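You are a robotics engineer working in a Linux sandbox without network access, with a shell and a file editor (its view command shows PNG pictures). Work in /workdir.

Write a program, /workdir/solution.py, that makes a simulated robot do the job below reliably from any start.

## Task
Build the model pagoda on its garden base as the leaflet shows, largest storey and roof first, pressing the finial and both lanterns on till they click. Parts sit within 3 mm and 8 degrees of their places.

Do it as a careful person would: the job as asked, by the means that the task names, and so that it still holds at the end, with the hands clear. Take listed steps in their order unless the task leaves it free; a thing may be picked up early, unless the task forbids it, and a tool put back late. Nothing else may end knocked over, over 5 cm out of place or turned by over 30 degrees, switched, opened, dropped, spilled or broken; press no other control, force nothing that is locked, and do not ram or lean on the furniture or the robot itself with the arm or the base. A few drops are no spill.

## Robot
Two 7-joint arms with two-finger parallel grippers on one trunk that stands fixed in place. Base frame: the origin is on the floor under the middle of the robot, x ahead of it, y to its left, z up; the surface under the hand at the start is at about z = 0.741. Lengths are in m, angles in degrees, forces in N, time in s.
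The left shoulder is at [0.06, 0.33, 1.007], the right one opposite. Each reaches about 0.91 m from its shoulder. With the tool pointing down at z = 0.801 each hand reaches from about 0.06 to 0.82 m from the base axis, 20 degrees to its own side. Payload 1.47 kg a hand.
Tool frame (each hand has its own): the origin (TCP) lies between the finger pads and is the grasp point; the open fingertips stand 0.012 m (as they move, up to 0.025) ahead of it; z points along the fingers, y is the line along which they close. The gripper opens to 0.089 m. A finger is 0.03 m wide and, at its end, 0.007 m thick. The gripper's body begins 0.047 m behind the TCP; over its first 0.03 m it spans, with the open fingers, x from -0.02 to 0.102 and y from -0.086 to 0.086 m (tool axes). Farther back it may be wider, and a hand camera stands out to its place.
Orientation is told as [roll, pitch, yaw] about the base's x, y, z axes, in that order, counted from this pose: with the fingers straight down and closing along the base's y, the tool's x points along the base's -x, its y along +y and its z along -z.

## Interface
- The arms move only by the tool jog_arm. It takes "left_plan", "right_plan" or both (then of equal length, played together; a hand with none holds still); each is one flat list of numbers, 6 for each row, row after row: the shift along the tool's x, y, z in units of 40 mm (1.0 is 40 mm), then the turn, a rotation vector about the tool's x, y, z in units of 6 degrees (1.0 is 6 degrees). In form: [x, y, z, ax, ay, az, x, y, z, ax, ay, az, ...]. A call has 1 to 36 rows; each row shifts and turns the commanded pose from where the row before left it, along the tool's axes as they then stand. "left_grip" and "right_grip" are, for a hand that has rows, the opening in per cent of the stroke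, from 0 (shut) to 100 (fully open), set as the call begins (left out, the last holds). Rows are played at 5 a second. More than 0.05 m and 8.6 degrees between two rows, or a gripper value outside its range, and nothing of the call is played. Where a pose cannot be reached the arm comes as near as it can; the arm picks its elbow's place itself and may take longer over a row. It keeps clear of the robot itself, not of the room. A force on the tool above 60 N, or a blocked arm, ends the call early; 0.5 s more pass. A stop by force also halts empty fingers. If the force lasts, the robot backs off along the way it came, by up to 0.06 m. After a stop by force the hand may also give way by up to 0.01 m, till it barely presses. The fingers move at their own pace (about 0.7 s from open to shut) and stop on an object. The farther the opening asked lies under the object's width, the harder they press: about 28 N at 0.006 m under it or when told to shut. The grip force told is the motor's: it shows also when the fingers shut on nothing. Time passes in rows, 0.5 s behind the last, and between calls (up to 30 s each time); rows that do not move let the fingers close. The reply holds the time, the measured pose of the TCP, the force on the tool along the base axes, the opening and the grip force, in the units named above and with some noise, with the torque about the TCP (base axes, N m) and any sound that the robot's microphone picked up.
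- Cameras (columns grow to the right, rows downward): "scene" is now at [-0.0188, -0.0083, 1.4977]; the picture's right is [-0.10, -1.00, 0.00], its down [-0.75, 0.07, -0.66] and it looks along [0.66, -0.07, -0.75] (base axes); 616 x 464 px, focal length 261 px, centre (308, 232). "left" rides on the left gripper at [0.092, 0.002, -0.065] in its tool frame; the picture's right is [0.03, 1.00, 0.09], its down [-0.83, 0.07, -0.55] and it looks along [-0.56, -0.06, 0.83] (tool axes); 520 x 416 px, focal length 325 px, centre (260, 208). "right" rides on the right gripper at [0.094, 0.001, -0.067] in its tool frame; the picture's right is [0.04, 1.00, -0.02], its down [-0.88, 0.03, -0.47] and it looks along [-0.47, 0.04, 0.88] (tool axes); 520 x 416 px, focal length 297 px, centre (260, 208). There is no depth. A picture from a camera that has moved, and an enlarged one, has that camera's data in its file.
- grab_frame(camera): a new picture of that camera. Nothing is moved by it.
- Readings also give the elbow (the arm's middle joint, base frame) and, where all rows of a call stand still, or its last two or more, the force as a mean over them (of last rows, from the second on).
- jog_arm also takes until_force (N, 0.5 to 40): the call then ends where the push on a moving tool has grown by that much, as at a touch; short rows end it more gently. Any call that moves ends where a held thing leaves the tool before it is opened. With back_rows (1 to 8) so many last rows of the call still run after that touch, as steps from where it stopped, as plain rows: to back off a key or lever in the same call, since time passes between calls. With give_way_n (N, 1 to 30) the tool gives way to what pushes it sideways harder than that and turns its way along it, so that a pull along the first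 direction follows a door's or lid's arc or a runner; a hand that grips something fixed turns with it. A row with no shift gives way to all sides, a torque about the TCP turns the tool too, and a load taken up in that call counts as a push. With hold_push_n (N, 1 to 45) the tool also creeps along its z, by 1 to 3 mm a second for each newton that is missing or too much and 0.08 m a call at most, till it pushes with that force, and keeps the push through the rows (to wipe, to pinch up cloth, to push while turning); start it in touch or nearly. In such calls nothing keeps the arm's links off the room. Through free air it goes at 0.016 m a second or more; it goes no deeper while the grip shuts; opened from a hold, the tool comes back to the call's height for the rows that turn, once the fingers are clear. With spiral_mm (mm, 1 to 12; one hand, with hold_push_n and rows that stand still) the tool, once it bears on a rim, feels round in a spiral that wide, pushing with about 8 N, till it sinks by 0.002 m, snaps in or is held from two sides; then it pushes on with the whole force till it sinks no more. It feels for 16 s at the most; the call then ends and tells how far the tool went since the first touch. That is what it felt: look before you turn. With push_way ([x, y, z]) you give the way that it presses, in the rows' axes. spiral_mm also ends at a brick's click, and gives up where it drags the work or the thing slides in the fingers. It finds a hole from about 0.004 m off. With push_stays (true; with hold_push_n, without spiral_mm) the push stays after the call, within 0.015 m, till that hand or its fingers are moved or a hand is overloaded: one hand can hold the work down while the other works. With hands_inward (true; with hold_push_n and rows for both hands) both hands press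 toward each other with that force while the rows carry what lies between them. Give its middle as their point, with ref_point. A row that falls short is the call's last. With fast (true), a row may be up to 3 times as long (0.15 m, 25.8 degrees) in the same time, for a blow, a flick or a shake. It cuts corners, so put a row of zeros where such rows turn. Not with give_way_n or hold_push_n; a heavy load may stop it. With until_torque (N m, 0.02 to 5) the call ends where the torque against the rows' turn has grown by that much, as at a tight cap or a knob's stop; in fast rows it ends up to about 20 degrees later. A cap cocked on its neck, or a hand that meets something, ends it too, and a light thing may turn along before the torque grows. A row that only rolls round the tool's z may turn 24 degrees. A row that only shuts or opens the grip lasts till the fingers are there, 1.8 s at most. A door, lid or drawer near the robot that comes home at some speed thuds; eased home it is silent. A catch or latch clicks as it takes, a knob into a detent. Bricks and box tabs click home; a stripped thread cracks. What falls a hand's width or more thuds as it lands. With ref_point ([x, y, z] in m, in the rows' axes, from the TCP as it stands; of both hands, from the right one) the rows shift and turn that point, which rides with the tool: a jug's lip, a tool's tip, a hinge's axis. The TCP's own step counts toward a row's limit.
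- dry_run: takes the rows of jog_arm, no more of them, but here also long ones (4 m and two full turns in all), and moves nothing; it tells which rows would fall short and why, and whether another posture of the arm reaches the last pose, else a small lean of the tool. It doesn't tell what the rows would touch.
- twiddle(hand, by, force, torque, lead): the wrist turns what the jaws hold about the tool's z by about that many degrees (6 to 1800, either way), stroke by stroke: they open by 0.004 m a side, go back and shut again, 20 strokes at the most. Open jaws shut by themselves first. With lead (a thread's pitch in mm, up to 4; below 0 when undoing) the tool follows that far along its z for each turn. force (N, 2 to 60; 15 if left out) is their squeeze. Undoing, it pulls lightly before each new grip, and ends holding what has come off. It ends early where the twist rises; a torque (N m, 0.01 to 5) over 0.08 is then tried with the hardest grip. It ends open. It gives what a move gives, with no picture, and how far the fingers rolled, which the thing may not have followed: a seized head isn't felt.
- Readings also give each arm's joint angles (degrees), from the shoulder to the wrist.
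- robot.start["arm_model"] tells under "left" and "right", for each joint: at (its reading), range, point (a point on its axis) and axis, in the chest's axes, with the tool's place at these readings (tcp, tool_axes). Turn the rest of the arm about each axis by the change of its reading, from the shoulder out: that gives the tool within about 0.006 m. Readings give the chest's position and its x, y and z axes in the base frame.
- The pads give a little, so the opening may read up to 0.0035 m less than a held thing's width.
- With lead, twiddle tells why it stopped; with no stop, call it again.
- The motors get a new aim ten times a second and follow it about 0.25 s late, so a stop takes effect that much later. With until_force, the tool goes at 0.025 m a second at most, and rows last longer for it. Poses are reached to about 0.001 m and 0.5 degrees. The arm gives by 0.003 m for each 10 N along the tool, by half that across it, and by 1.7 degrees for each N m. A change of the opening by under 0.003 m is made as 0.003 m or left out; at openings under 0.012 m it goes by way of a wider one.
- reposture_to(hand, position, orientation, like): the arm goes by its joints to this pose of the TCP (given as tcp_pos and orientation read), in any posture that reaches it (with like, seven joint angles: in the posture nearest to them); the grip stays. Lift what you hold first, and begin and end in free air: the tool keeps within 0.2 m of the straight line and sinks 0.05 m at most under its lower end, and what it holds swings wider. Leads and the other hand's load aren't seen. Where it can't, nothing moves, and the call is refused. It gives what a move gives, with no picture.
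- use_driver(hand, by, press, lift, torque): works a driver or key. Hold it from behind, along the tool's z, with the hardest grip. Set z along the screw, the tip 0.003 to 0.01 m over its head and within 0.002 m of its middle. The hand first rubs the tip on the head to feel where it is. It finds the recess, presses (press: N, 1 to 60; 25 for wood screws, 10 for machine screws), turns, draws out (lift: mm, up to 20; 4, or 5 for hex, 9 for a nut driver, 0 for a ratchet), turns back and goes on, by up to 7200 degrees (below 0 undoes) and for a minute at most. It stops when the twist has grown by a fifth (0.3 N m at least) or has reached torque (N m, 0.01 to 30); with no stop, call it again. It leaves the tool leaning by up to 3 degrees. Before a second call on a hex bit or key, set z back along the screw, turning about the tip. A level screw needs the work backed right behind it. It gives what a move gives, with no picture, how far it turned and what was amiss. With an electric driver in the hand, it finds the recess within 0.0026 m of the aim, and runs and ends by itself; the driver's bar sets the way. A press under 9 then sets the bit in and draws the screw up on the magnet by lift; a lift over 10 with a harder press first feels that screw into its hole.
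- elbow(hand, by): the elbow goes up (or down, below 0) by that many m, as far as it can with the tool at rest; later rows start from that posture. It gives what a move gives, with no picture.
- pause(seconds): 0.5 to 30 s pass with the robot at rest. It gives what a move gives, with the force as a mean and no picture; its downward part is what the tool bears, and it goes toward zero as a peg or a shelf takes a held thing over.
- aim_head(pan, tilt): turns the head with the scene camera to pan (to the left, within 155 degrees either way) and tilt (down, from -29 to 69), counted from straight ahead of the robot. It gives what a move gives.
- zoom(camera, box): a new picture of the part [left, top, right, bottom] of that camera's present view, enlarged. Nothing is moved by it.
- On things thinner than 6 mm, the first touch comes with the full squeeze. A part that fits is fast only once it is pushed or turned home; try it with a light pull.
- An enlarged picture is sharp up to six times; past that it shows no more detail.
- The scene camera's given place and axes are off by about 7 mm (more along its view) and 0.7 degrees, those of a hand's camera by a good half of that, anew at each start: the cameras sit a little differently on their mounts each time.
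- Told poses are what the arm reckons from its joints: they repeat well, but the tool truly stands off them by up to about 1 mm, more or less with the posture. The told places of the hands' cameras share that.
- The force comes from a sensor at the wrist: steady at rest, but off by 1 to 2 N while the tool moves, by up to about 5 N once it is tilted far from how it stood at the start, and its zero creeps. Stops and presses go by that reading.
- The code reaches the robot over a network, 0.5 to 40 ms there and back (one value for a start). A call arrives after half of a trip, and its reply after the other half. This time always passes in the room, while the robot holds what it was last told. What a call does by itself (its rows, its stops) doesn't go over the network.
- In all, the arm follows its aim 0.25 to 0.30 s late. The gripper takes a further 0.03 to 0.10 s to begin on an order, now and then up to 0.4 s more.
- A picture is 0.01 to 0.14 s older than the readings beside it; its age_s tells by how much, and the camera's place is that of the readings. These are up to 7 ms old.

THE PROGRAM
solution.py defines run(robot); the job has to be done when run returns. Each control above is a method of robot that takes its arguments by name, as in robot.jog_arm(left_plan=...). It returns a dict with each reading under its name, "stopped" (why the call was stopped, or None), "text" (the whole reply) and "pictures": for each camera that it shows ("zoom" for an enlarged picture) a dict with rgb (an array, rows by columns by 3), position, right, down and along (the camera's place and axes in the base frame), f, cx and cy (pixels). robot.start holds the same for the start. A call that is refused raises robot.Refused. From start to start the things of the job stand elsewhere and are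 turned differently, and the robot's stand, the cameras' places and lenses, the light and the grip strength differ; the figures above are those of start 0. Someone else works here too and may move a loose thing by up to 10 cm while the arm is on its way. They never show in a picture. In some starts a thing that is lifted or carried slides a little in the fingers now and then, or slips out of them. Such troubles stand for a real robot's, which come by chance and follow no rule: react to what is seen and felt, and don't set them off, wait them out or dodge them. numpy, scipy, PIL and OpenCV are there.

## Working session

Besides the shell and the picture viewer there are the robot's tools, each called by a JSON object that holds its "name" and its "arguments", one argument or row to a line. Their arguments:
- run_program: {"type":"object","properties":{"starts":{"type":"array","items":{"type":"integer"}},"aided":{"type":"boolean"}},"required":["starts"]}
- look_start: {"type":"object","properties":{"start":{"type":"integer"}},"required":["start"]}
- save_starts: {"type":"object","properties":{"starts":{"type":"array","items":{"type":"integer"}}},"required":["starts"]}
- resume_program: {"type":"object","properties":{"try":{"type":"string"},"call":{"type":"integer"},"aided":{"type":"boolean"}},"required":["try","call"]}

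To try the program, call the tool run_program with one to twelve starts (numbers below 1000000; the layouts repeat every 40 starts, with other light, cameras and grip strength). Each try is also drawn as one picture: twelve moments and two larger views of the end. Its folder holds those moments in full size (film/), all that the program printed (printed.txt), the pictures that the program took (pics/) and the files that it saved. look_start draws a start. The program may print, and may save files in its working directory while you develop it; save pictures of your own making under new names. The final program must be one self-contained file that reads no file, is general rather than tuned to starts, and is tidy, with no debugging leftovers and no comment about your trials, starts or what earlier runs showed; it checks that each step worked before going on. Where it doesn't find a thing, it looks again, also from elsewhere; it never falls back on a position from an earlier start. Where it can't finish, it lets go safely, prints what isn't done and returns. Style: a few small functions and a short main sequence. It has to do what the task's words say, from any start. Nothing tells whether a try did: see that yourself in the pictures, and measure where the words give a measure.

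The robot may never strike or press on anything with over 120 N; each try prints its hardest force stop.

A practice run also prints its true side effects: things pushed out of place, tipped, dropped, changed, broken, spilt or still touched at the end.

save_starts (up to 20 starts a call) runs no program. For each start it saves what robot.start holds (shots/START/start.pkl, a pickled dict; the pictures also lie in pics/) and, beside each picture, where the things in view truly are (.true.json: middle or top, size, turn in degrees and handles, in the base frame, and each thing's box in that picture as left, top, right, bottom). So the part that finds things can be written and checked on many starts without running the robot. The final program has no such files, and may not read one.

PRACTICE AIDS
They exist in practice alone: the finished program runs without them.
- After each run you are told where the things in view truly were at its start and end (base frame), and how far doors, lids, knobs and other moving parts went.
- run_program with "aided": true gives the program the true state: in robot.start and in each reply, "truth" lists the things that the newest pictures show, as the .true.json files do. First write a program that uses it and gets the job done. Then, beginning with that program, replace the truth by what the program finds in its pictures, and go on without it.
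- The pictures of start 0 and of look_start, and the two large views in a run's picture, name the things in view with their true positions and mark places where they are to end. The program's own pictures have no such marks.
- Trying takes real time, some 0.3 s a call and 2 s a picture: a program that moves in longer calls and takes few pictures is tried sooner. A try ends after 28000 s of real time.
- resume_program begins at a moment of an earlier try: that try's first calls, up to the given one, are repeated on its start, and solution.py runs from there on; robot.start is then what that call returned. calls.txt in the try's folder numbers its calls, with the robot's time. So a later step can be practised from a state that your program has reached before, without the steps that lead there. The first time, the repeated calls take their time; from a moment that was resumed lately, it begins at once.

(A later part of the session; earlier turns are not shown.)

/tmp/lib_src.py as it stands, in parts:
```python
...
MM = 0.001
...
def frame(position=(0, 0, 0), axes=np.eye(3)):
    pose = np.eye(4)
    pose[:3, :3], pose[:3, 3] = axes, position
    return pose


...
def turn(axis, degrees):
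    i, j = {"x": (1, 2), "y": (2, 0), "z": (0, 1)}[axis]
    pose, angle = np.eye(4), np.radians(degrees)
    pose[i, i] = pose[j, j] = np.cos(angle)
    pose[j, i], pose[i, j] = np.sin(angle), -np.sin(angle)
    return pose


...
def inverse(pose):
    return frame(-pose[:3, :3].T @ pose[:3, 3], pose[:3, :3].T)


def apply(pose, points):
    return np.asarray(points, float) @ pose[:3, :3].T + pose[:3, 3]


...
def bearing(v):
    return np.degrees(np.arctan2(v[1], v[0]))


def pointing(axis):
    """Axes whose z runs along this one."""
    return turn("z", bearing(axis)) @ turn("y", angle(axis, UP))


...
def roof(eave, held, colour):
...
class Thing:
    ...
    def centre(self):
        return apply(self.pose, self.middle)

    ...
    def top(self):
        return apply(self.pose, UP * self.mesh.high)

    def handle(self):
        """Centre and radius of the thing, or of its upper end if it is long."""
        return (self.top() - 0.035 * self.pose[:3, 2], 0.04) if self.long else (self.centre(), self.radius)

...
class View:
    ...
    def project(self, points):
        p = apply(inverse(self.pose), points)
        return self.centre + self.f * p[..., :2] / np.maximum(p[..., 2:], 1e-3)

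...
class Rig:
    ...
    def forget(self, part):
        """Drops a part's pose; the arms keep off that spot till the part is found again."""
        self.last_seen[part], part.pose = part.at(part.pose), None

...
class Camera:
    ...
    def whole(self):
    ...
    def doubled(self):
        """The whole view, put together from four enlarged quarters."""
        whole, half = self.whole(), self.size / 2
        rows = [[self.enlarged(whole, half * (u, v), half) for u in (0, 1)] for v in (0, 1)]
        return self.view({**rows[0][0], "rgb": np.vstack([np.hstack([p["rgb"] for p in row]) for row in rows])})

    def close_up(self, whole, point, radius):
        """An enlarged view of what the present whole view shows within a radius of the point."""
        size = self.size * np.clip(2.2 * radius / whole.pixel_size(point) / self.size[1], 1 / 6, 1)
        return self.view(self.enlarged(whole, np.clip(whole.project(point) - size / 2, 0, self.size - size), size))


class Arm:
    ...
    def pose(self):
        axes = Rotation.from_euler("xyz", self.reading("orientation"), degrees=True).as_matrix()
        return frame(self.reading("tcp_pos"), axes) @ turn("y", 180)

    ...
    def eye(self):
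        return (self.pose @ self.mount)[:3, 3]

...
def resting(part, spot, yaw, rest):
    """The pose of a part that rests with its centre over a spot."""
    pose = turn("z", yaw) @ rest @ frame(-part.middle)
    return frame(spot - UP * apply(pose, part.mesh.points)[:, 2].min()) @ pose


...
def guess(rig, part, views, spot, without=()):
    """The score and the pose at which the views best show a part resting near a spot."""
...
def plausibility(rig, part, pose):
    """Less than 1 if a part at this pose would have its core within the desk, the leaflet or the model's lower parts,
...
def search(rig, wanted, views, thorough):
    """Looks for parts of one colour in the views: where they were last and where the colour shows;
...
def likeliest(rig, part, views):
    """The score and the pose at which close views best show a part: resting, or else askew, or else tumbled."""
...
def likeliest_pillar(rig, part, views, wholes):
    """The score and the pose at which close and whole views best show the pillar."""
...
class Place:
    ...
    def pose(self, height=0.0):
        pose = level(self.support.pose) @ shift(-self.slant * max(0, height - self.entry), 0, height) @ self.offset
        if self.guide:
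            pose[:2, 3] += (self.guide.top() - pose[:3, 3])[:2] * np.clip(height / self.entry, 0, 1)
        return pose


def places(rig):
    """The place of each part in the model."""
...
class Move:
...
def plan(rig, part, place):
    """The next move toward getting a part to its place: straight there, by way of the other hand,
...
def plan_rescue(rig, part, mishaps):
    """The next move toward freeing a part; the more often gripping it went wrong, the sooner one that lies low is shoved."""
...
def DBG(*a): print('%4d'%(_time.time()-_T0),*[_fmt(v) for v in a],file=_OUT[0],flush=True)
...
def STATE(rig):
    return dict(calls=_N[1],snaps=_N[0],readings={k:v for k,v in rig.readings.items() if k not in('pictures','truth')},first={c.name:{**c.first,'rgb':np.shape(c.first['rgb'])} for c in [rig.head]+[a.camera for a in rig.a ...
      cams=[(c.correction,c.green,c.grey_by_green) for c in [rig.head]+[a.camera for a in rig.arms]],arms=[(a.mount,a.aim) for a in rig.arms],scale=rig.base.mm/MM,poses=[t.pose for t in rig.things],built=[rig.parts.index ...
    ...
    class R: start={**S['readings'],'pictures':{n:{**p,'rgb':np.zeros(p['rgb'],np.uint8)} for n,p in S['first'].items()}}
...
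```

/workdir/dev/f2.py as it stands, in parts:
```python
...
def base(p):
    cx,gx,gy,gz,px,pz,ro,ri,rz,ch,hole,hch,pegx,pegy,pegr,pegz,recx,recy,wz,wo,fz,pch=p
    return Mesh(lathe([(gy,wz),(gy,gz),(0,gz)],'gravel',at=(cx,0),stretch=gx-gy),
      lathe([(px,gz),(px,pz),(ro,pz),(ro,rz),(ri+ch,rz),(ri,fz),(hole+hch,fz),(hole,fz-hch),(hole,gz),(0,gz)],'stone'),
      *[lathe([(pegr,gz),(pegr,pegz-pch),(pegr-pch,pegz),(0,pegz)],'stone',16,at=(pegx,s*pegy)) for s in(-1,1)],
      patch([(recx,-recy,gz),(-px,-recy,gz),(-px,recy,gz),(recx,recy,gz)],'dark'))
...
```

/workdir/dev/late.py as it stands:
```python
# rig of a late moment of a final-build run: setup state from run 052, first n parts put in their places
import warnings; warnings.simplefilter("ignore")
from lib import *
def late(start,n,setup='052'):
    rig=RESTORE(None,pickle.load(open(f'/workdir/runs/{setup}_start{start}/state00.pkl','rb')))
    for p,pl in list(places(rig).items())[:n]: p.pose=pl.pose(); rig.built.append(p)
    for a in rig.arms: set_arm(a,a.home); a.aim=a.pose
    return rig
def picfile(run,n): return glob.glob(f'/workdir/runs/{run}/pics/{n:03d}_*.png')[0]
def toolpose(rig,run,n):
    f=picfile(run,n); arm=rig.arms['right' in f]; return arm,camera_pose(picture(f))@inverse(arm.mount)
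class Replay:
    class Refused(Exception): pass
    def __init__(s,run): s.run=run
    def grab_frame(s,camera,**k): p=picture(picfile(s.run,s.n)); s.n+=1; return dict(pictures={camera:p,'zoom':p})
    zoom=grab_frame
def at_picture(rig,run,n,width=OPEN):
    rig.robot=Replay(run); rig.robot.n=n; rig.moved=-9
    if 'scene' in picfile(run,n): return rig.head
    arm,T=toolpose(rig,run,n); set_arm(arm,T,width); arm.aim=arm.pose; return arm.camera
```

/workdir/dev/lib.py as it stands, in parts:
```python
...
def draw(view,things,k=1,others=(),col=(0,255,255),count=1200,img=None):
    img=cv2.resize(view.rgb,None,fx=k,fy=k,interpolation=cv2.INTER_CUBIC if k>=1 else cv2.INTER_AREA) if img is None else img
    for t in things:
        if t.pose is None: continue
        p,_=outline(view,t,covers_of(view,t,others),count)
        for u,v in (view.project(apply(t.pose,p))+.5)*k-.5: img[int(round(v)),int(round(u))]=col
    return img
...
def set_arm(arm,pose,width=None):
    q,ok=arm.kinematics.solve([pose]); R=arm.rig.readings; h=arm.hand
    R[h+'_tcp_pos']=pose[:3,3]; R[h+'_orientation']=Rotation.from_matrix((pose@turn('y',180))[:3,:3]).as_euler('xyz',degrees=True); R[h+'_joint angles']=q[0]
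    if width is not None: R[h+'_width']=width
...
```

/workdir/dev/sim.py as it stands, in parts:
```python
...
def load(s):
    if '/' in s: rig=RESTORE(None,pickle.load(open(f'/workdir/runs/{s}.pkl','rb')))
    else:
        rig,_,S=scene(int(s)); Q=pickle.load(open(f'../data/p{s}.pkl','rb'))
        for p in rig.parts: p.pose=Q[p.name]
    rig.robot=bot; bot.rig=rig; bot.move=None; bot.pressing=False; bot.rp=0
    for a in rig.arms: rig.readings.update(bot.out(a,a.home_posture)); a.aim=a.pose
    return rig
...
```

```bash
cd /workdir && cat > /tmp/s.py <<'E'
import re,glob,collections,numpy as np
S=collections.defaultdict(list)
for f in glob.glob('runs/04[567]_*/dbg.txt'):
    name=None
    for l in open(f):
        m=re.search(r' move (.*?) (left|right) [0-9]',l)
        if m: name=m.group(1); k=0
        m=re.search(r'watch .*support \[(.*?)\]',l)
        if m and m.group(1):
            if k==0: S[name].append(float(m.group(1).split()[-1]))
            k+=1
for n,v in S.items(): print(n,len(v),np.sort(v)[:5],np.median(v))
E
python3 /tmp/s.py; sed -n '/^def certainty/,/^$/p' src/c_vision.py src/c_vmatch.py; sed -n '/^def clearances/,/^$/p;/^def box(/,/^$/p' src/a_geometry.py; sed -n '/^def roof/,/^$/p;/^def cutting_mat/,/^$/p;/^def tiers/,/^$/p;/^class Thing/,$p' src/b_shapes.py; grep -n "LEAFLET_LEAN =\|MAT_MIDDLE =\|^SHAFT" src/*.py
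```

```text
left lantern 27 [0.26 0.4  0.4  0.42 0.42] 0.48
right lantern 26 [0.15 0.16 0.4  0.4  0.41] 0.5
stair 26 [0.33 0.36 0.37 0.37 0.38] 0.43
storey 1 25 [0.06 0.06 0.06 0.35 0.37] 0.44
roof 1 25 [0.19 0.19 0.26 0.31 0.33] 0.39
storey 2 42 [0.07 0.09 0.1  0.11 0.11] 0.46
roof 2 25 [0.13 0.2  0.29 0.3  0.3 ] 0.37
storey 3 24 [0.41 0.44 0.45 0.46 0.47] 0.52
roof 3 24 [0.29 0.32 0.34 0.36 0.36] 0.415
storey 4 23 [0.1  0.44 0.44 0.45 0.45] 0.49
roof 4 22 [0.29 0.33 0.37 0.38 0.39] 0.425
storey 5 22 [0.45 0.45 0.45 0.47 0.47] 0.5
roof 5 23 [0.04 0.06 0.37 0.37 0.37] 0.42
pillar 18 [0.52 0.53 0.53 0.53 0.53] 0.54
spire block 17 [0.39 0.4  0.41 0.41 0.45] 0.46
ringed spire 17 [0.3  0.34 0.35 0.4  0.4 ] 0.41
finial 16 [0.24 0.25 0.32 0.32 0.32] 0.36
def certainty(thing, views, others=()):
    return match(thing, views, [thing.pose], np.zeros((1, 3)), min(0.65 * MM, thing.radius / 30), others)[0]

def box(x, y, z):
    """A box between these limits (mm; one number means either way), as the map from a cube."""
    limits = np.array([(-v, v) if np.isscalar(v) else sorted(v) for v in (x, y, z)]) * MM
    return frame(limits.mean(1), np.diag(np.ptp(limits, axis=1) / 2))

def clearances(moving, fixed, most=20 * MM):
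    """For each set of moving boxes and each fixed box, the gap between them (below 0: they overlap)."""
    if len(moving) > 200:
        return np.concatenate([clearances(half, fixed, most) for half in np.array_split(moving, 2)])
    offsets = moving[:, :, None, :3, 3] - fixed[:, :3, 3]
    spans = np.abs(moving[..., :3, :3]).sum(-1)[:, :, None] + np.abs(fixed[:, :3, :3]).sum(-1)
    k, a, b = np.nonzero((np.abs(offsets) - spans < most).all(-1))
    edges = np.concatenate([moving[k, a, :3, :3], fixed[b, :3, :3]], 2)
    ways = unit(edges.transpose(0, 2, 1))
    ways = np.concatenate([ways, unit(np.cross(ways[:, :3, None], ways[:, None, 3:]).reshape(-1, 9, 3) + 1e-9)], 1)
    gaps = np.abs(ways @ offsets[k, a, b, :, None])[..., 0] - np.abs(ways @ edges).sum(2)
    result = np.full((len(moving), len(fixed)), most)
    np.minimum.at(result, (k, b), gaps.max(1))
    return result
def tiers(*steps):
    """Stacked square boxes, each given by its half width and its top."""
    return [box(half, half, (low, high)) for (half, high), (_, low) in zip(steps, ((0, 0),) + steps)]

def roof(eave, held, colour):
    rim, inner = held + 3.5, held + 0.45
    profile = [(9.7, 0), (eave - 0.3, 0), (eave, 3.2), (rim, 11.7), (rim, 20.15), (inner + 1.2, 20.15), (inner, 18.9),
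               (inner, 11.5), (9.7, 11.5), (9.7, 0)]
    colours = ["stone", "any", "slate"] + [colour] * 4 + ["slate", "any"]
    return Shape([lathe(profile, colours)], tiers((eave, 8), ((eave + rim) / 2, 11.2), (rim, 20.15)), "slate", 90,
                 ((2 * rim, 2 * rim, 11.7, 20.15),), 11.5, 8.65, leaning(0, 180), hole=9.7)

def cutting_mat():
    top = patch([(-114, -421, 0), (114, -421, 0), (114, 421, 0), (-114, 421, 0)], "any")
    return Shape([top], [box(114.5, 424, (-50, 0))])

class Thing:
    """A shape at its true size, and where it is."""

    def __init__(self, name, shape, scale=1.0, pose=None):
        self.name, self.shape, self.pose, self.mm = name, shape, pose, scale * MM
        self.mesh = Mesh(shape.pieces, self.mm)
        self.boxes = np.diag([scale, scale, scale, 1]) @ np.array(shape.boxes)
        self.middle = (self.mesh.low + self.mesh.high) / 2
        self.radius = np.linalg.norm(self.mesh.points - self.middle, axis=1).max()
        self.long = bool(self.mesh.high[2] > 10 * self.mesh.high[1])

    def centre(self):
        return apply(self.pose, self.middle)

    def points(self):
        return apply(self.pose, self.mesh.points)

    def faces(self):
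        return self.points()[self.mesh.faces]

    def top(self):
        return apply(self.pose, UP * self.mesh.high)

    def handle(self):
        """Centre and radius of the thing, or of its upper end if it is long."""
        return (self.top() - 0.035 * self.pose[:3, 2], 0.04) if self.long else (self.centre(), self.radius)

    def at(self, pose):
        twin = copy.copy(self)
        twin.pose = pose
        return twin
src/b_shapes.py:4:SHAFT = 202.8       # the pillar without its pin
src/b_shapes.py:5:LEAFLET_LEAN = turn("y", 30)
src/f_setup.py:4:MAT_MIDDLE = -40.5
```

```bash
cd /workdir/dev && cat > u2.py <<'E'
from late import *
rig=late(156,10); run='051_start156'; L,R=rig.arms; roof=rig.parts[10]; st=rig.parts[11]
st.pose=resting(st,np.array([.779,.026,rig.mat.pose[2,3]-.007]),-92,np.eye(4))
roof.pose=frame((0.656,-0.07,0.793))@turn('z',2)@turn('x',65)@frame(-roof.middle)
views=[]
for n in (1448,1454):
    c=at_picture(rig,run,n); w=c.whole(); views.append(c.close_up(w,roof.centre(),roof.radius+.015))
set_arm(L,L.home); set_arm(R,R.home)
s,roof.pose=likeliest(rig,roof,views); DBG(s,roof.pose,roof.centre()*1000)
cv2.imwrite('../pics/m.png',np.hstack([draw(v,[roof],1,rig.things) for v in views])[...,::-1])
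pickle.dump(STATE(rig),open('../runs/052_start156/late.pkl','wb'))
m=plan(rig,roof,places(rig)[roof]); print(m.cost); m=plan_rescue(rig,roof,1); print(m.cost)
E
python3 u2.py | cut -c1-200
cat > u3.py <<'E'
from late import *
rig=late(161,12); run='051_start161'; L,R=rig.arms; roof=rig.parts[12]
rig.forget(roof); views=[]
for n in (891,898,907,914):
    for a in rig.arms: set_arm(a,a.home)
    views.append(at_picture(rig,run,n).doubled())
search(rig,[roof],views,False); DBG(roof.pose)
s,p=guess(rig,roof,views,np.array([.558,.515,rig.mat.pose[2,3]]),[roof]); DBG(s,p,plausibility(rig,roof,p),inverse(rig.base.pose)@p)
E
python3 u3.py | cut -c1-200
```

```text
  10   askew [[0.06 <655.7 -60.8 788.7 y2.0 t65.0>] [0.20 <697.9 -57.6 789.4 y-92.5 t179.2>] [0.06 <623.3 -64.1 785.8 y19.8 t59.6>] [0.09 <688.5 -39.1 808.0 y-92.8 t168.1>] [0.06 <623.3 -64.1 785.8 y1
  10 0.204 <697.9 -57.6 789.4 y-92.5 t179.2> [697.84 -57.68 779.21]
  11   hand over left inf 1.007 0.056 247
  12   hand over right inf 1.201 0.066 258
inf
  13   trial inf room -9.509 64.904
  14   trial inf room -19.694 48.036
  29   trial inf room -15.450 [-182.00 18.00]
  40   trial inf room -2.578 [-56.67 18.00]
  52   trial 2.340 room 3.922 [-56.65 54.00]
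  52   rescue [inf inf 2.34]
2.3396584711746855
   1   seek [646.11 469.32 741.52] [roof 5 <606.1 468.0 751.8 y94.7 t173.0>] [0.06]
   2   seek [553.18 491.41 741.74] [roof 5 <557.7 515.3 736.4 y17.5 t0.3>] [0.19]
   2   seek [590.34 502.67 741.75] [roof 5 <557.9 515.8 735.6 y17.5 t0.3>] [0.18]
   3   seek [528.49 521.38 741.75] [roof 5 <557.5 514.7 737.4 y17.6 t0.3>] [0.19]
   4   seek [634.41 665.11 741.82] [roof 5 <613.0 646.1 760.9 y173.1 t178.1>] [0.05]
   4   seek [565.47 534.64 741.76] [roof 5 <557.5 514.8 737.3 y17.6 t0.3>] [0.19]
   5   seek [506.55 611.81 741.80] [roof 5 <535.3 602.2 761.9 y-16.3 t179.3>] [0.05]
   5   seek [365.62 547.34 741.76] [roof 5 <346.2 585.2 761.4 y96.5 t177.9>] [0.10]
   5 None
   6 0.486 <557.7 515.3 736.4 y17.5 t0.3> 0.500 <-16.4 495.4 -5.3 y12.6 t0.3>
```

View /workdir/pics/m.png

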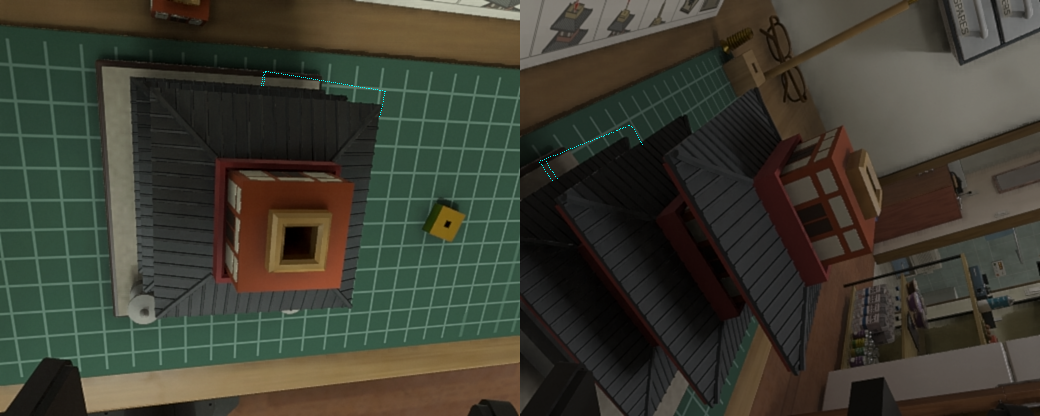

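```bash
cd /workdir/dev && cat > u2.py <<'E'
from late import *
rig=late(156,11); run='051_start156'; L,R=rig.arms; roof=rig.parts[10]; st=rig.parts[11]
st.pose=resting(st,np.array([.779,.026,rig.mat.pose[2,3]-.007]),-92,np.eye(4)); DBG(rig.parts[8].pose,rig.parts[9].pose,roof.pose)
for ns in ((1409,1418),(1424,1433),(1448,1454)):
  views=[]
  for n in ns:
    c=at_picture(rig,run,n); w=c.whole(); views.append(c.close_up(w,roof.centre(),roof.radius+.015))
  s,roof.pose=likeliest(rig,roof,views); DBG(s,roof.pose,plausibility(rig,roof,roof.pose))
  rig.built=rig.built[:10]
E
python3 u2.py | cut -c1-250
```

```text
   0 <677.9 0.6 887.6 y2.2 t0.0> <677.9 0.6 899.2 y2.2 t0.0> <677.9 0.6 925.4 y2.2 t0.0>
   9   askew [[0.20 <680.4 -1.1 923.6 y1.7 t4.5>] [0.13 <662.6 -45.1 787.5 y93.6 t179.8>] [0.44 <683.8 5.9 886.5 y1.5 t6.3>] [0.10 <649.1 -37.5 750.3 y91.0 t152.3>] [0.46 <684.0 6.0 886.2 y1.5 t6.4>]]
   9 0.410 <684.0 6.0 886.2 y1.5 t6.4> 0.885
  19   askew [[0.41 <684.1 6.3 885.3 y1.4 t7.4>] [0.12 <712.4 9.0 799.8 y-99.0 t177.4>] [0.24 <693.3 3.7 871.7 y5.6 t28.6>] [0.28 <695.1 13.7 828.2 y-88.5 t173.3>] [0.24 <692.8 5.0 869.6 y-81.4 t29.8>]]
  19 0.381 <684.1 6.3 885.3 y1.4 t7.4> 0.926
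  30   askew [[0.44 <684.1 5.9 887.2 y1.4 t5.9>] [0.13 <682.2 29.8 796.9 y155.4 t178.0>] [0.37 <683.4 12.4 887.1 y2.0 t9.7>] [0.42 <693.8 26.9 815.5 y-178.4 t159.4>] [0.40 <686.1 20.0 899.8 y91.3 t174.5>]]
  30 0.355 <684.1 5.9 887.2 y1.4 t5.9> 0.798
```

```bash
cd /workdir/dev && cat > u4.py <<'E'
from late import *
out=[]
for f in sorted(glob.glob('../runs/04[567]_*/state00.pkl')+glob.glob('../runs/052_*/state00.pkl')):
    S=pickle.load(open(f,'rb')); T=inverse(S['poses'][3])@S['poses'][-1]; out.append('%s:%.0f/%.0f/%.0f'%(f.split('start')[1].split('/')[0],T[0,3]*1e3-74*S['scale'],T[1,3]*1e3,bearing(T[:3,0])*10))
print(*out)
ims=[]
for s,ns,c in ((162,(1167,1172),(.786,.002,.746)),(158,(1336,1344),(.698,.03,.744))):
    rig=late(s,13); run='051_start%d'%s; P=rig.parts[13]
    P.pose=frame(c)@pointing(rig.base.pose[:3,1])@frame(-P.middle); W=[];V=[]
    for n in ns:
        cam=at_picture(rig,run,n); W.append(cam.whole()); V.append(cam.close_up(W[-1],*P.handle()))
    for a in rig.arms: set_arm(a,a.home); a.aim=a.pose
    sc,P.pose=likeliest_pillar(rig,P,V,W); B=inverse(rig.base.pose)
    DBG(s,sc,'foot',apply(B,P.pose[:3,3])*1000,'tip',apply(B,P.top())*1000,'true',apply(B,c)*1000,'edge',74*rig.base.mm/MM)
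    pickle.dump(STATE(rig),open('../runs/052_start%d/late.pkl'%s,'wb'))
    v=at_picture(rig,run,{162:1046,158:992}[s]).doubled()
    ims.append(draw(V[0],[P,rig.mat,rig.leaflet],1,rig.things)); u,w=v.project(P.pose[:3,3]).astype(int); u=max(u,150); w=max(w,104); ims.append(cv2.resize(draw(v,[rig.mat,rig.leaflet],1,rig.things)[w-104:w+104,u-150:u+110],None,fx=2,fy=2,interpolation=cv2.INTER_CUBIC))
cv2.imwrite('../pics/m.png',np.vstack([np.hstack(ims[:2]),np.hstack(ims[2:])])[...,::-1])
E
python3 u4.py | grep -v ' pillar \[' | cut -c1-600
```

```text
42:27/-230/1 47:33/-231/-0 55:31/-230/0 57:29/-229/-0 58:25/-229/-1 59:29/-229/-0 61:21/-259/-7 62:24/-247/-2 63:29/-250/2 64:35/-230/-1 71:28/-230/-0 74:26/-229/-1 103:29/-250/2 114:29/-230/1 43:27/-230/1 46:32/-230/-1 48:23/-229/-2 49:22/-231/-5 50:22/-290/5 51:36/-229/-0 53:33/-230/-1 54:30/-229/-2 87:35/-231/2 138:27/-230/1 86:25/-231/-1 88:25/-229/-2 94:31/-230/-1 156:27/-230/-1 158:31/-228/-1 161:32/-229/-1 162:26/-229/-1
   6 162 0.340 foot [86.49 -244.61 -3.38] tip [87.32 25.81 -2.29] true [88.94 -109.49 -2.54] edge 75.828
  16 158 0.460 foot [96.45 -110.40 -5.54] tip [99.37 149.04 -2.89] true [96.33 19.37 -2.41] edge 72.759
```

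View /workdir/pics/m.png

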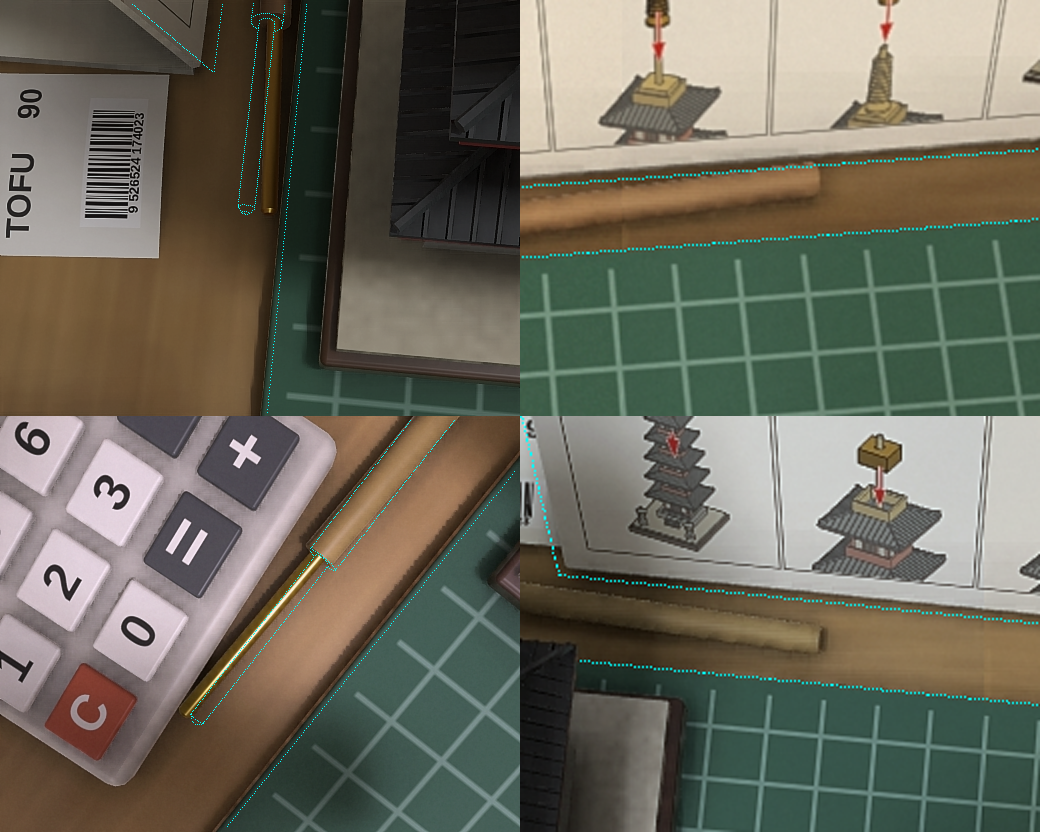

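```bash
cd /workdir && ls && wc -l src/*.py && cat src/e_robot.py
```

```text
bak
build.py
data
dev
ed.py
lg.py
mk.py
mont.py
pics
runs
seq.py
shots
sm.sh
solution.py
src
start0
tab.py
tab2.py
   174 src/a_geometry.py
   179 src/b_shapes.py
   187 src/c_vision.py
    99 src/c_vmatch.py
    97 src/d_kinematics.py
   304 src/e_robot.py
   155 src/f_setup.py
   291 src/g_survey.py
   125 src/h_look.py
   220 src/i_plan.py
   136 src/i_rescue.py
   342 src/j_act.py
   133 src/k_main.py
  2442 total
# ---------------------------------------------------------------- the robot

def camera_pose(picture):
    axes = np.c_[picture["right"], picture["down"], picture["along"]]
    return frame(picture["position"], Rotation.from_matrix(axes).as_matrix())


class Rig:
    """The robot with its latest readings, and the things known to be round it."""

    def __init__(self, robot):
        self.robot, self.readings, self.moved, self.clicked = robot, dict(robot.start), 0.0, False
        self.desk = self.base = self.mat = self.holder = self.leaflet = None
        self.things, self.parts, self.built = [], [], []
        self.doubted, self.unfound, self.last_seen = [], [], {}
        self.arms = [Arm(self, hand) for hand in HANDS]
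        self.head = Camera(self, "scene")

    def call(self, control, **arguments):
        try:
            reply = getattr(self.robot, control)(**arguments)
        except self.robot.Refused as refusal:
            raise Trouble(f"{control} was refused: {refusal}") from None
        self.readings.update(reply)
        heard = str(reply.get("heard"))
        self.clicked = (self.clicked or "snap" in heard or "click" in heard) and "pop" not in heard
        if control == "reposture_to":
            self.moved = reply["t"]
        for arm in self.arms:
            if arm.load:
                arm.load.pose = arm.pose @ arm.hold
        return reply

    def loose(self):
        return [part for part in self.parts if part.pose is not None and part not in self.built]

    def standing(self):
        return [self.base, self.holder, *self.built, *self.loose()]

    def forget(self, part):
        """Drops a part's pose; the arms keep off that spot till the part is found again."""
        self.last_seen[part], part.pose = part.at(part.pose), None

    def obstacles(self, without=()):
        """Boxes round the known things; the pillar, which topples at a touch, gets a wider berth while it is loose."""
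        known = [self.last_seen.get(thing) if thing.pose is None else thing for thing in self.things if thing not in without]
        boxes = [thing.pose @ thing.boxes * ((1.6, 1.6, 1, 1) if thing.long and thing not in self.built else 1)
                 for thing in known if thing]
        return np.concatenate(boxes if self.built or self.loose() else boxes + [self.base.pose @ unexplored()])


class Camera:
    def __init__(self, rig, name):
        self.rig, self.name, self.correction = rig, name, np.eye(4)
        self.green, self.grey_by_green = np.array([60, 100, 85]), np.array([2.2, 1.42, 1.6])
        self.first = rig.readings["pictures"][name]
        self.size = np.array(np.shape(self.first["rgb"])[1::-1])

    def view(self, picture):
        covers = box_faces(np.concatenate([arm.boxes() for arm in self.rig.arms]))
        return View(np.asarray(picture["rgb"], np.uint8), camera_pose(picture) @ self.correction, picture["f"],
                    np.array([picture["cx"], picture["cy"]]) - 0.5, self.green * self.grey_by_green, covers)

    def enlarged(self, whole, corner, size):
        """An enlarged picture, with its colours brought into line with the whole view's."""
        left, top, right, bottom = (int(v) for v in np.round(np.r_[corner, corner + size]))
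        picture = self.rig.call("zoom", camera=self.name, box=[left, top, right, bottom])["pictures"]["zoom"]
        gain = (whole.rgb[top:bottom, left:right].mean((0, 1)) + 1) / (np.mean(picture["rgb"], (0, 1)) + 1)
        return {**picture, "rgb": np.minimum(picture["rgb"] * gain, 255)}

    def whole(self):
        if self.rig.readings["t"] < self.rig.moved + 0.4:
            self.rig.call("pause", seconds=0.5)
        picture = self.rig.call("grab_frame", camera=self.name)["pictures"][self.name]
        rgb = np.asarray(picture["rgb"])[::4, ::4]
        if greenish(rgb).mean() > 0.03:
            self.green = np.median(rgb[greenish(rgb)], 0) + 1
        return self.view(picture)

    def doubled(self):
        """The whole view, put together from four enlarged quarters."""
        whole, half = self.whole(), self.size / 2
        rows = [[self.enlarged(whole, half * (u, v), half) for u in (0, 1)] for v in (0, 1)]
        return self.view({**rows[0][0], "rgb": np.vstack([np.hstack([p["rgb"] for p in row]) for row in rows])})

    def close_up(self, whole, point, radius):
        """An enlarged view of what the present whole view shows within a radius of the point."""
        size = self.size * np.clip(2.2 * radius / whole.pixel_size(point) / self.size[1], 1 / 6, 1)
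        return self.view(self.enlarged(whole, np.clip(whole.project(point) - size / 2, 0, self.size - size), size))


class Arm:
    def __init__(self, rig, hand):
        self.rig, self.hand, self.camera = rig, hand, Camera(rig, hand)
        chest = frame(rig.readings["chest position"], np.array(rig.readings["chest axes"]).T)
        self.kinematics = Kinematics(rig.readings["arm_model"][hand], chest)
        self.side = np.sign(self.kinematics.points[0, 1])
        self.home = frame(self.kinematics.points[0] + (0.3, 0.07 * self.side, 0.1)) @ attitude(0)
        self.home_posture = self.kinematics.solve([self.home])[0][0]
        self.mount = inverse(self.pose) @ camera_pose(self.camera.first)
        self.aim, self.load, self.hold = self.pose, None, None

    def reading(self, name):
        return np.array(self.rig.readings[f"{self.hand}_{name}"])

    @property
    def pose(self):
        axes = Rotation.from_euler("xyz", self.reading("orientation"), degrees=True).as_matrix()
        return frame(self.reading("tcp_pos"), axes) @ turn("y", 180)

    @property
    def width(self):
        return float(self.reading("width"))

    @property
    def eye(self):
        return (self.pose @ self.mount)[:3, 3]

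    @property
    def other(self):
        return next(arm for arm in self.rig.arms if arm is not self)

    def outward(self, point):
        return bearing(point - self.kinematics.points[0])

    def carried_boxes(self):
        boxes = hand_boxes(self.width)
        return np.concatenate([boxes, self.hold @ self.load.boxes]) if self.load else boxes

    def boxes(self):
        links = self.kinematics.link_boxes([self.reading("joint angles")])[0][0]
        return np.concatenate([links, self.pose @ hand_boxes(self.width)])

    def gaps(self, postures, keep_off=()):
        """For each posture, the gap between each obstacle and the arm with its load; and the tool's pose."""
        links, tools = self.kinematics.link_boxes(postures)
        moving = np.concatenate([links, tools[:, None] @ self.carried_boxes()], 1)
        return np.c_[clearances(moving, self.rig.obstacles([self.load]), 35 * MM),
                     clearances(moving, np.array([*self.other.boxes(), *keep_off]), 55 * MM) - 20 * MM], tools

    def effort(self, poses, fixed):
        """How awkward it is to reach each pose, with the other arm at home; infinite if it cannot be done."""
        postures, reached = self.kinematics.solve(poses)
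        links, tools = self.kinematics.link_boxes(postures)
        parked = self.other.kinematics.link_boxes([self.other.home_posture])[0][0]
        reached &= (self.kinematics.room(postures).min(1) > 4) & (clearances(links, fixed).min(1) > 15 * MM)
        reached &= clearances(np.concatenate([links, tools[:, None] @ hand_boxes(0)[-4:]], 1),
                              np.concatenate([parked, self.other.home @ hand_boxes(OPEN)]), 0.05).min(1) > 0.04
        return np.where(reached, self.kinematics.strain(postures), np.inf)

    def exits(self, pose, posture):
        """Poses and postures above, behind and beside this one."""
        poses = [shift(-back, 0, up) @ pose for back in (0, 0.1, 0.2) for up in (0.04, 0.1, 0.2, 0.3)]
        poses += [shift(0, aside, 0.1) @ pose for aside in (-0.12, 0.12)]
        return [node[:2] for node in zip(poses, *self.kinematics.solve(poses, posture)) if node[2]]

    def way_out(self, posture):
        """Poses and postures that lead from a tight spot, step by step, upward and to ever more room."""
        nodes = []
        for _ in range(12):
            poses = [self.kinematics.chain([posture])[2][0] @ twist(step)
                     for step in unit(RANDOM.normal(size=(100, 6))) * np.repeat([22 * MM, 0.13], 3)]
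            postures, reached = self.kinematics.solve(poses, posture)
            gaps, tools = self.gaps(postures)
            cramped = np.log(np.exp(-gaps / (5 * MM)).sum(1)) - tools[:, 2, 3] / 0.04 + self.kinematics.strain(postures)
            k = np.where(reached, cramped, np.inf).argmin()
            nodes.append((tools[k], posture := postures[k]))
        return nodes + self.exits(*nodes[-1])

    def route(self, goal, posture):
        """Poses and postures by which the joints can go to the goal without coming near anything;
        a load stays over the mat as far as possible."""
        nodes = [(self.pose, self.reading("joint angles")), (goal, posture), (self.home, self.home_posture)]
        nodes += self.exits(*nodes[0]) + self.exits(*nodes[1])
        end_gaps, ends = self.gaps([nodes[0][1], posture])

        def length(a, b):
            return apart(nodes[a][0], nodes[b][0])[0] + 0.003 * np.abs(nodes[a][1] - nodes[b][1]).max()

        @functools.cache
        def leeway(a, b):
            """What share of the wished margin is kept between two nodes; near the ends less is wished."""
            gaps, tools = self.gaps(np.linspace(nodes[a][1], nodes[b][1], 2 + int(length(a, b) / 0.012)))
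            away = np.linalg.norm(tools[:, None, :2, 3] - ends[:, :2, 3], axis=2)[..., None]
            margin = min(12 * MM + 0.04 * length(a, b), 34 * MM)
            wished = np.minimum(margin, (end_gaps - 1.5 * MM + 0.15 * away).min(1))
            return (1 + (gaps - wished) / np.maximum(wished, 4 * MM)).min()

        for attempt, least in enumerate((1, 1, 0.75, 0.5)):
            if attempt == 1:
                nodes += [node for k in (0, 1) if end_gaps[k].min() < 30 * MM for node in self.way_out(nodes[k][1])]
            tolls = [0.4 if self.load and not on_mat(self.rig.mat, pose[:3, 3]) else 0.05 for pose, _ in nodes]
            queue, left = [(0.0, 0.0, [0])], set(range(len(nodes)))
            while queue:
                _, cost, path = heapq.heappop(queue)
                if path[-1] in left and (len(path) == 1 or leeway(*path[-2:]) >= least):
                    if path[-1] == 1:
                        DBG('  tight route', least) if attempt else 0
                        return [nodes[k] for k in path[1:]]
                    left.remove(path[-1])
                    for k in left:
                        onward = cost + length(path[-1], k) + tolls[k]
                        heapq.heappush(queue, (onward + length(k, 1), onward, path + [k]))
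        raise Trouble(f"the {self.hand} arm finds no free way")

    def travel(self, goal, detours=3):
        """Goes to a pose through free air; where the robot picks another posture on the way, the rest is planned anew."""
        postures, reached = self.kinematics.solve([goal])
        if not reached[0]:
            raise Trouble(f"the {self.hand} arm cannot reach there")
        if np.any(np.greater(apart(self.pose, goal), (2 * MM, 1))):
            for pose, posture in self.route(goal, postures[0]):
                (self.carry if self.load else self.reposture)(pose, posture)
                if detours and np.abs(posture - self.reading("joint angles")).max() > 17:
                    return self.travel(goal, detours - 1)

    def retire(self):
        """Goes home; if there is no way, the other arm goes home first."""
        try:
            self.travel(self.home)
        except Trouble:
            if self.other.load:
                raise
            self.other.travel(self.other.home)
            self.travel(self.home)

    def reposture(self, pose, posture):
        """Goes by the joints, in stages short enough to leave the robot no other posture or path to choose."""
        now = self.reading("joint angles")
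        postures = np.linspace(now, posture, 3 + int(np.abs(posture - now).max() / 2.5))
        path = self.kinematics.chain(postures)[2]
        way = path[:, :3, 3] - path[0, :3, 3]
        swing, sag = np.linalg.norm(np.cross(way, unit(way[-1])), axis=1).max(), min(0, way[-1, 2]) - way[:, 2].min()
        if swing > 0.16 or sag > 0.03 or np.abs(posture - now).max() > (100 if posture[5] > -20 and posture[1] > -55 else 19):
            self.reposture(path[len(path) // 2], postures[len(path) // 2])
            return self.reposture(pose, posture)
        angles = Rotation.from_matrix((pose @ turn("y", 180.001))[:3, :3]).as_euler("xyz", degrees=True)
        try:
            stopped = self.rig.call("reposture_to", hand=self.hand, position=pose[:3, 3].tolist(),
                                    orientation=angles.tolist(), like=posture.tolist())["stopped"]
            self.note_aim(pose, stopped)
        except Trouble:
            DBG('refused', self.hand, pose, now, posture, __import__('sys').exc_info()[1])
            stopped = self.follow([*path[1:-1], pose, pose])
        DBG('OTHER POSTURE', now, posture, self.reading("joint angles")) if np.abs(posture - self.reading("joint angles")).max() > 17 else 0
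        if np.any(np.greater(apart(self.pose, pose), (5 * MM, 2))):
            raise Trouble(f"the {self.hand} arm did not get where it should: {stopped}")

    def carry(self, pose, posture):
        """Takes the load along the joints' straight way at an even, gentle pace."""
        path = self.kinematics.chain(np.linspace(self.reading("joint angles"), posture, 300))[2]
        ends = inverse(path[0]) @ self.aim, inverse(path[-1]) @ pose
        run = np.cumsum([1e-6] + [np.divide(apart(a, b), (18 * MM, 6)).max() for a, b in zip(path, path[1:])])
        stops = np.searchsorted(run, np.linspace(0, run[-1], int(run[-1]) + 2)[1:])
        if stopped := self.follow([path[k] @ blend(*ends, run[k] / run[-1]) for k in stops] + [pose]):
            raise Trouble(f"the {self.hand} arm was stopped while carrying the {self.load.name}: {stopped}")
        DBG('  carried', len(stops), apart(self.pose, pose)[0] * 1000, self.reading("joint angles") - posture)
        if apart(self.pose, pose)[0] > 2 * MM or np.abs(posture - self.reading("joint angles")).max() > 10:
            self.reposture(pose, posture)

    def note_aim(self, goal, stopped):
        """Keeps track of the commanded pose, from which the next rows count."""
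        self.aim = self.pose if stopped or apart(goal, self.pose)[0] > 2 * MM else goal

    def follow(self, poses, **options):
        """Leads the tool through these poses, one a row; tells why it was stopped, if it was."""
        for k in range(0, len(poses), 36):
            stretch = poses[k:k + 36]
            rows = np.array([untwist(inverse(a) @ b) for a, b in zip([self.aim] + stretch, stretch)])
            options[f"{self.hand}_plan"] = (rows / np.repeat([40 * MM, np.radians(6)], 3)).ravel().tolist()
            stopped = self.rig.call("jog_arm", **options)["stopped"]
            self.note_aim(stretch[-1], stopped)
            if stopped:
                return stopped
        return None

    def slide(self, goal, step=20 * MM, rest=0, **options):
        """Goes straight to a pose in rows of this length, then rests for some rows."""
        distance, degrees = apart(self.aim, goal)
        count = int(np.ceil(max(distance / step, degrees / 4, 1)))
        return self.follow([blend(self.aim, goal, min(1, (k + 1) / count)) for k in range(count + rest)], **options)

    def grip(self, width):
        self.slide(self.aim, rest=1, **{f"{self.hand}_grip": float(np.clip(width / OPEN * 100, 0, 100))})

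    def looking_at(self, point, tool, distance, below=0.0):
        """The pose with these tool axes from which the camera sees the point so far below its picture's middle."""
        return frame(point - apply(tool @ self.mount @ turn("x", -below), UP * distance)) @ tool

    def faces(self, point):
        """Whether the point lies near and in front of the hand's camera."""
        seen = apply(inverse(self.pose @ self.mount), point)
        return bool(0 < seen[2] < 0.45 and np.abs(seen[:2]).max() < 0.75 * seen[2])

    def within_reach(self, poses, keep_off=()):
        """Those of the poses that the arm can take up with room to spare."""
        postures, reached = self.kinematics.solve(poses)
        easy = np.flatnonzero(reached & (self.kinematics.strain(postures) < 0.7))
        return [poses[k] for k in easy[self.gaps(postures, keep_off)[0][easy].min(1) >= 25 * MM]]

    def headroom(self, pose):
        """The narrowest gap on the joints' straight way to a pose."""
        way = np.linspace(self.reading("joint angles"), self.kinematics.solve([pose])[0][0], 8)
        return self.gaps(way[2:])[0].min()
```

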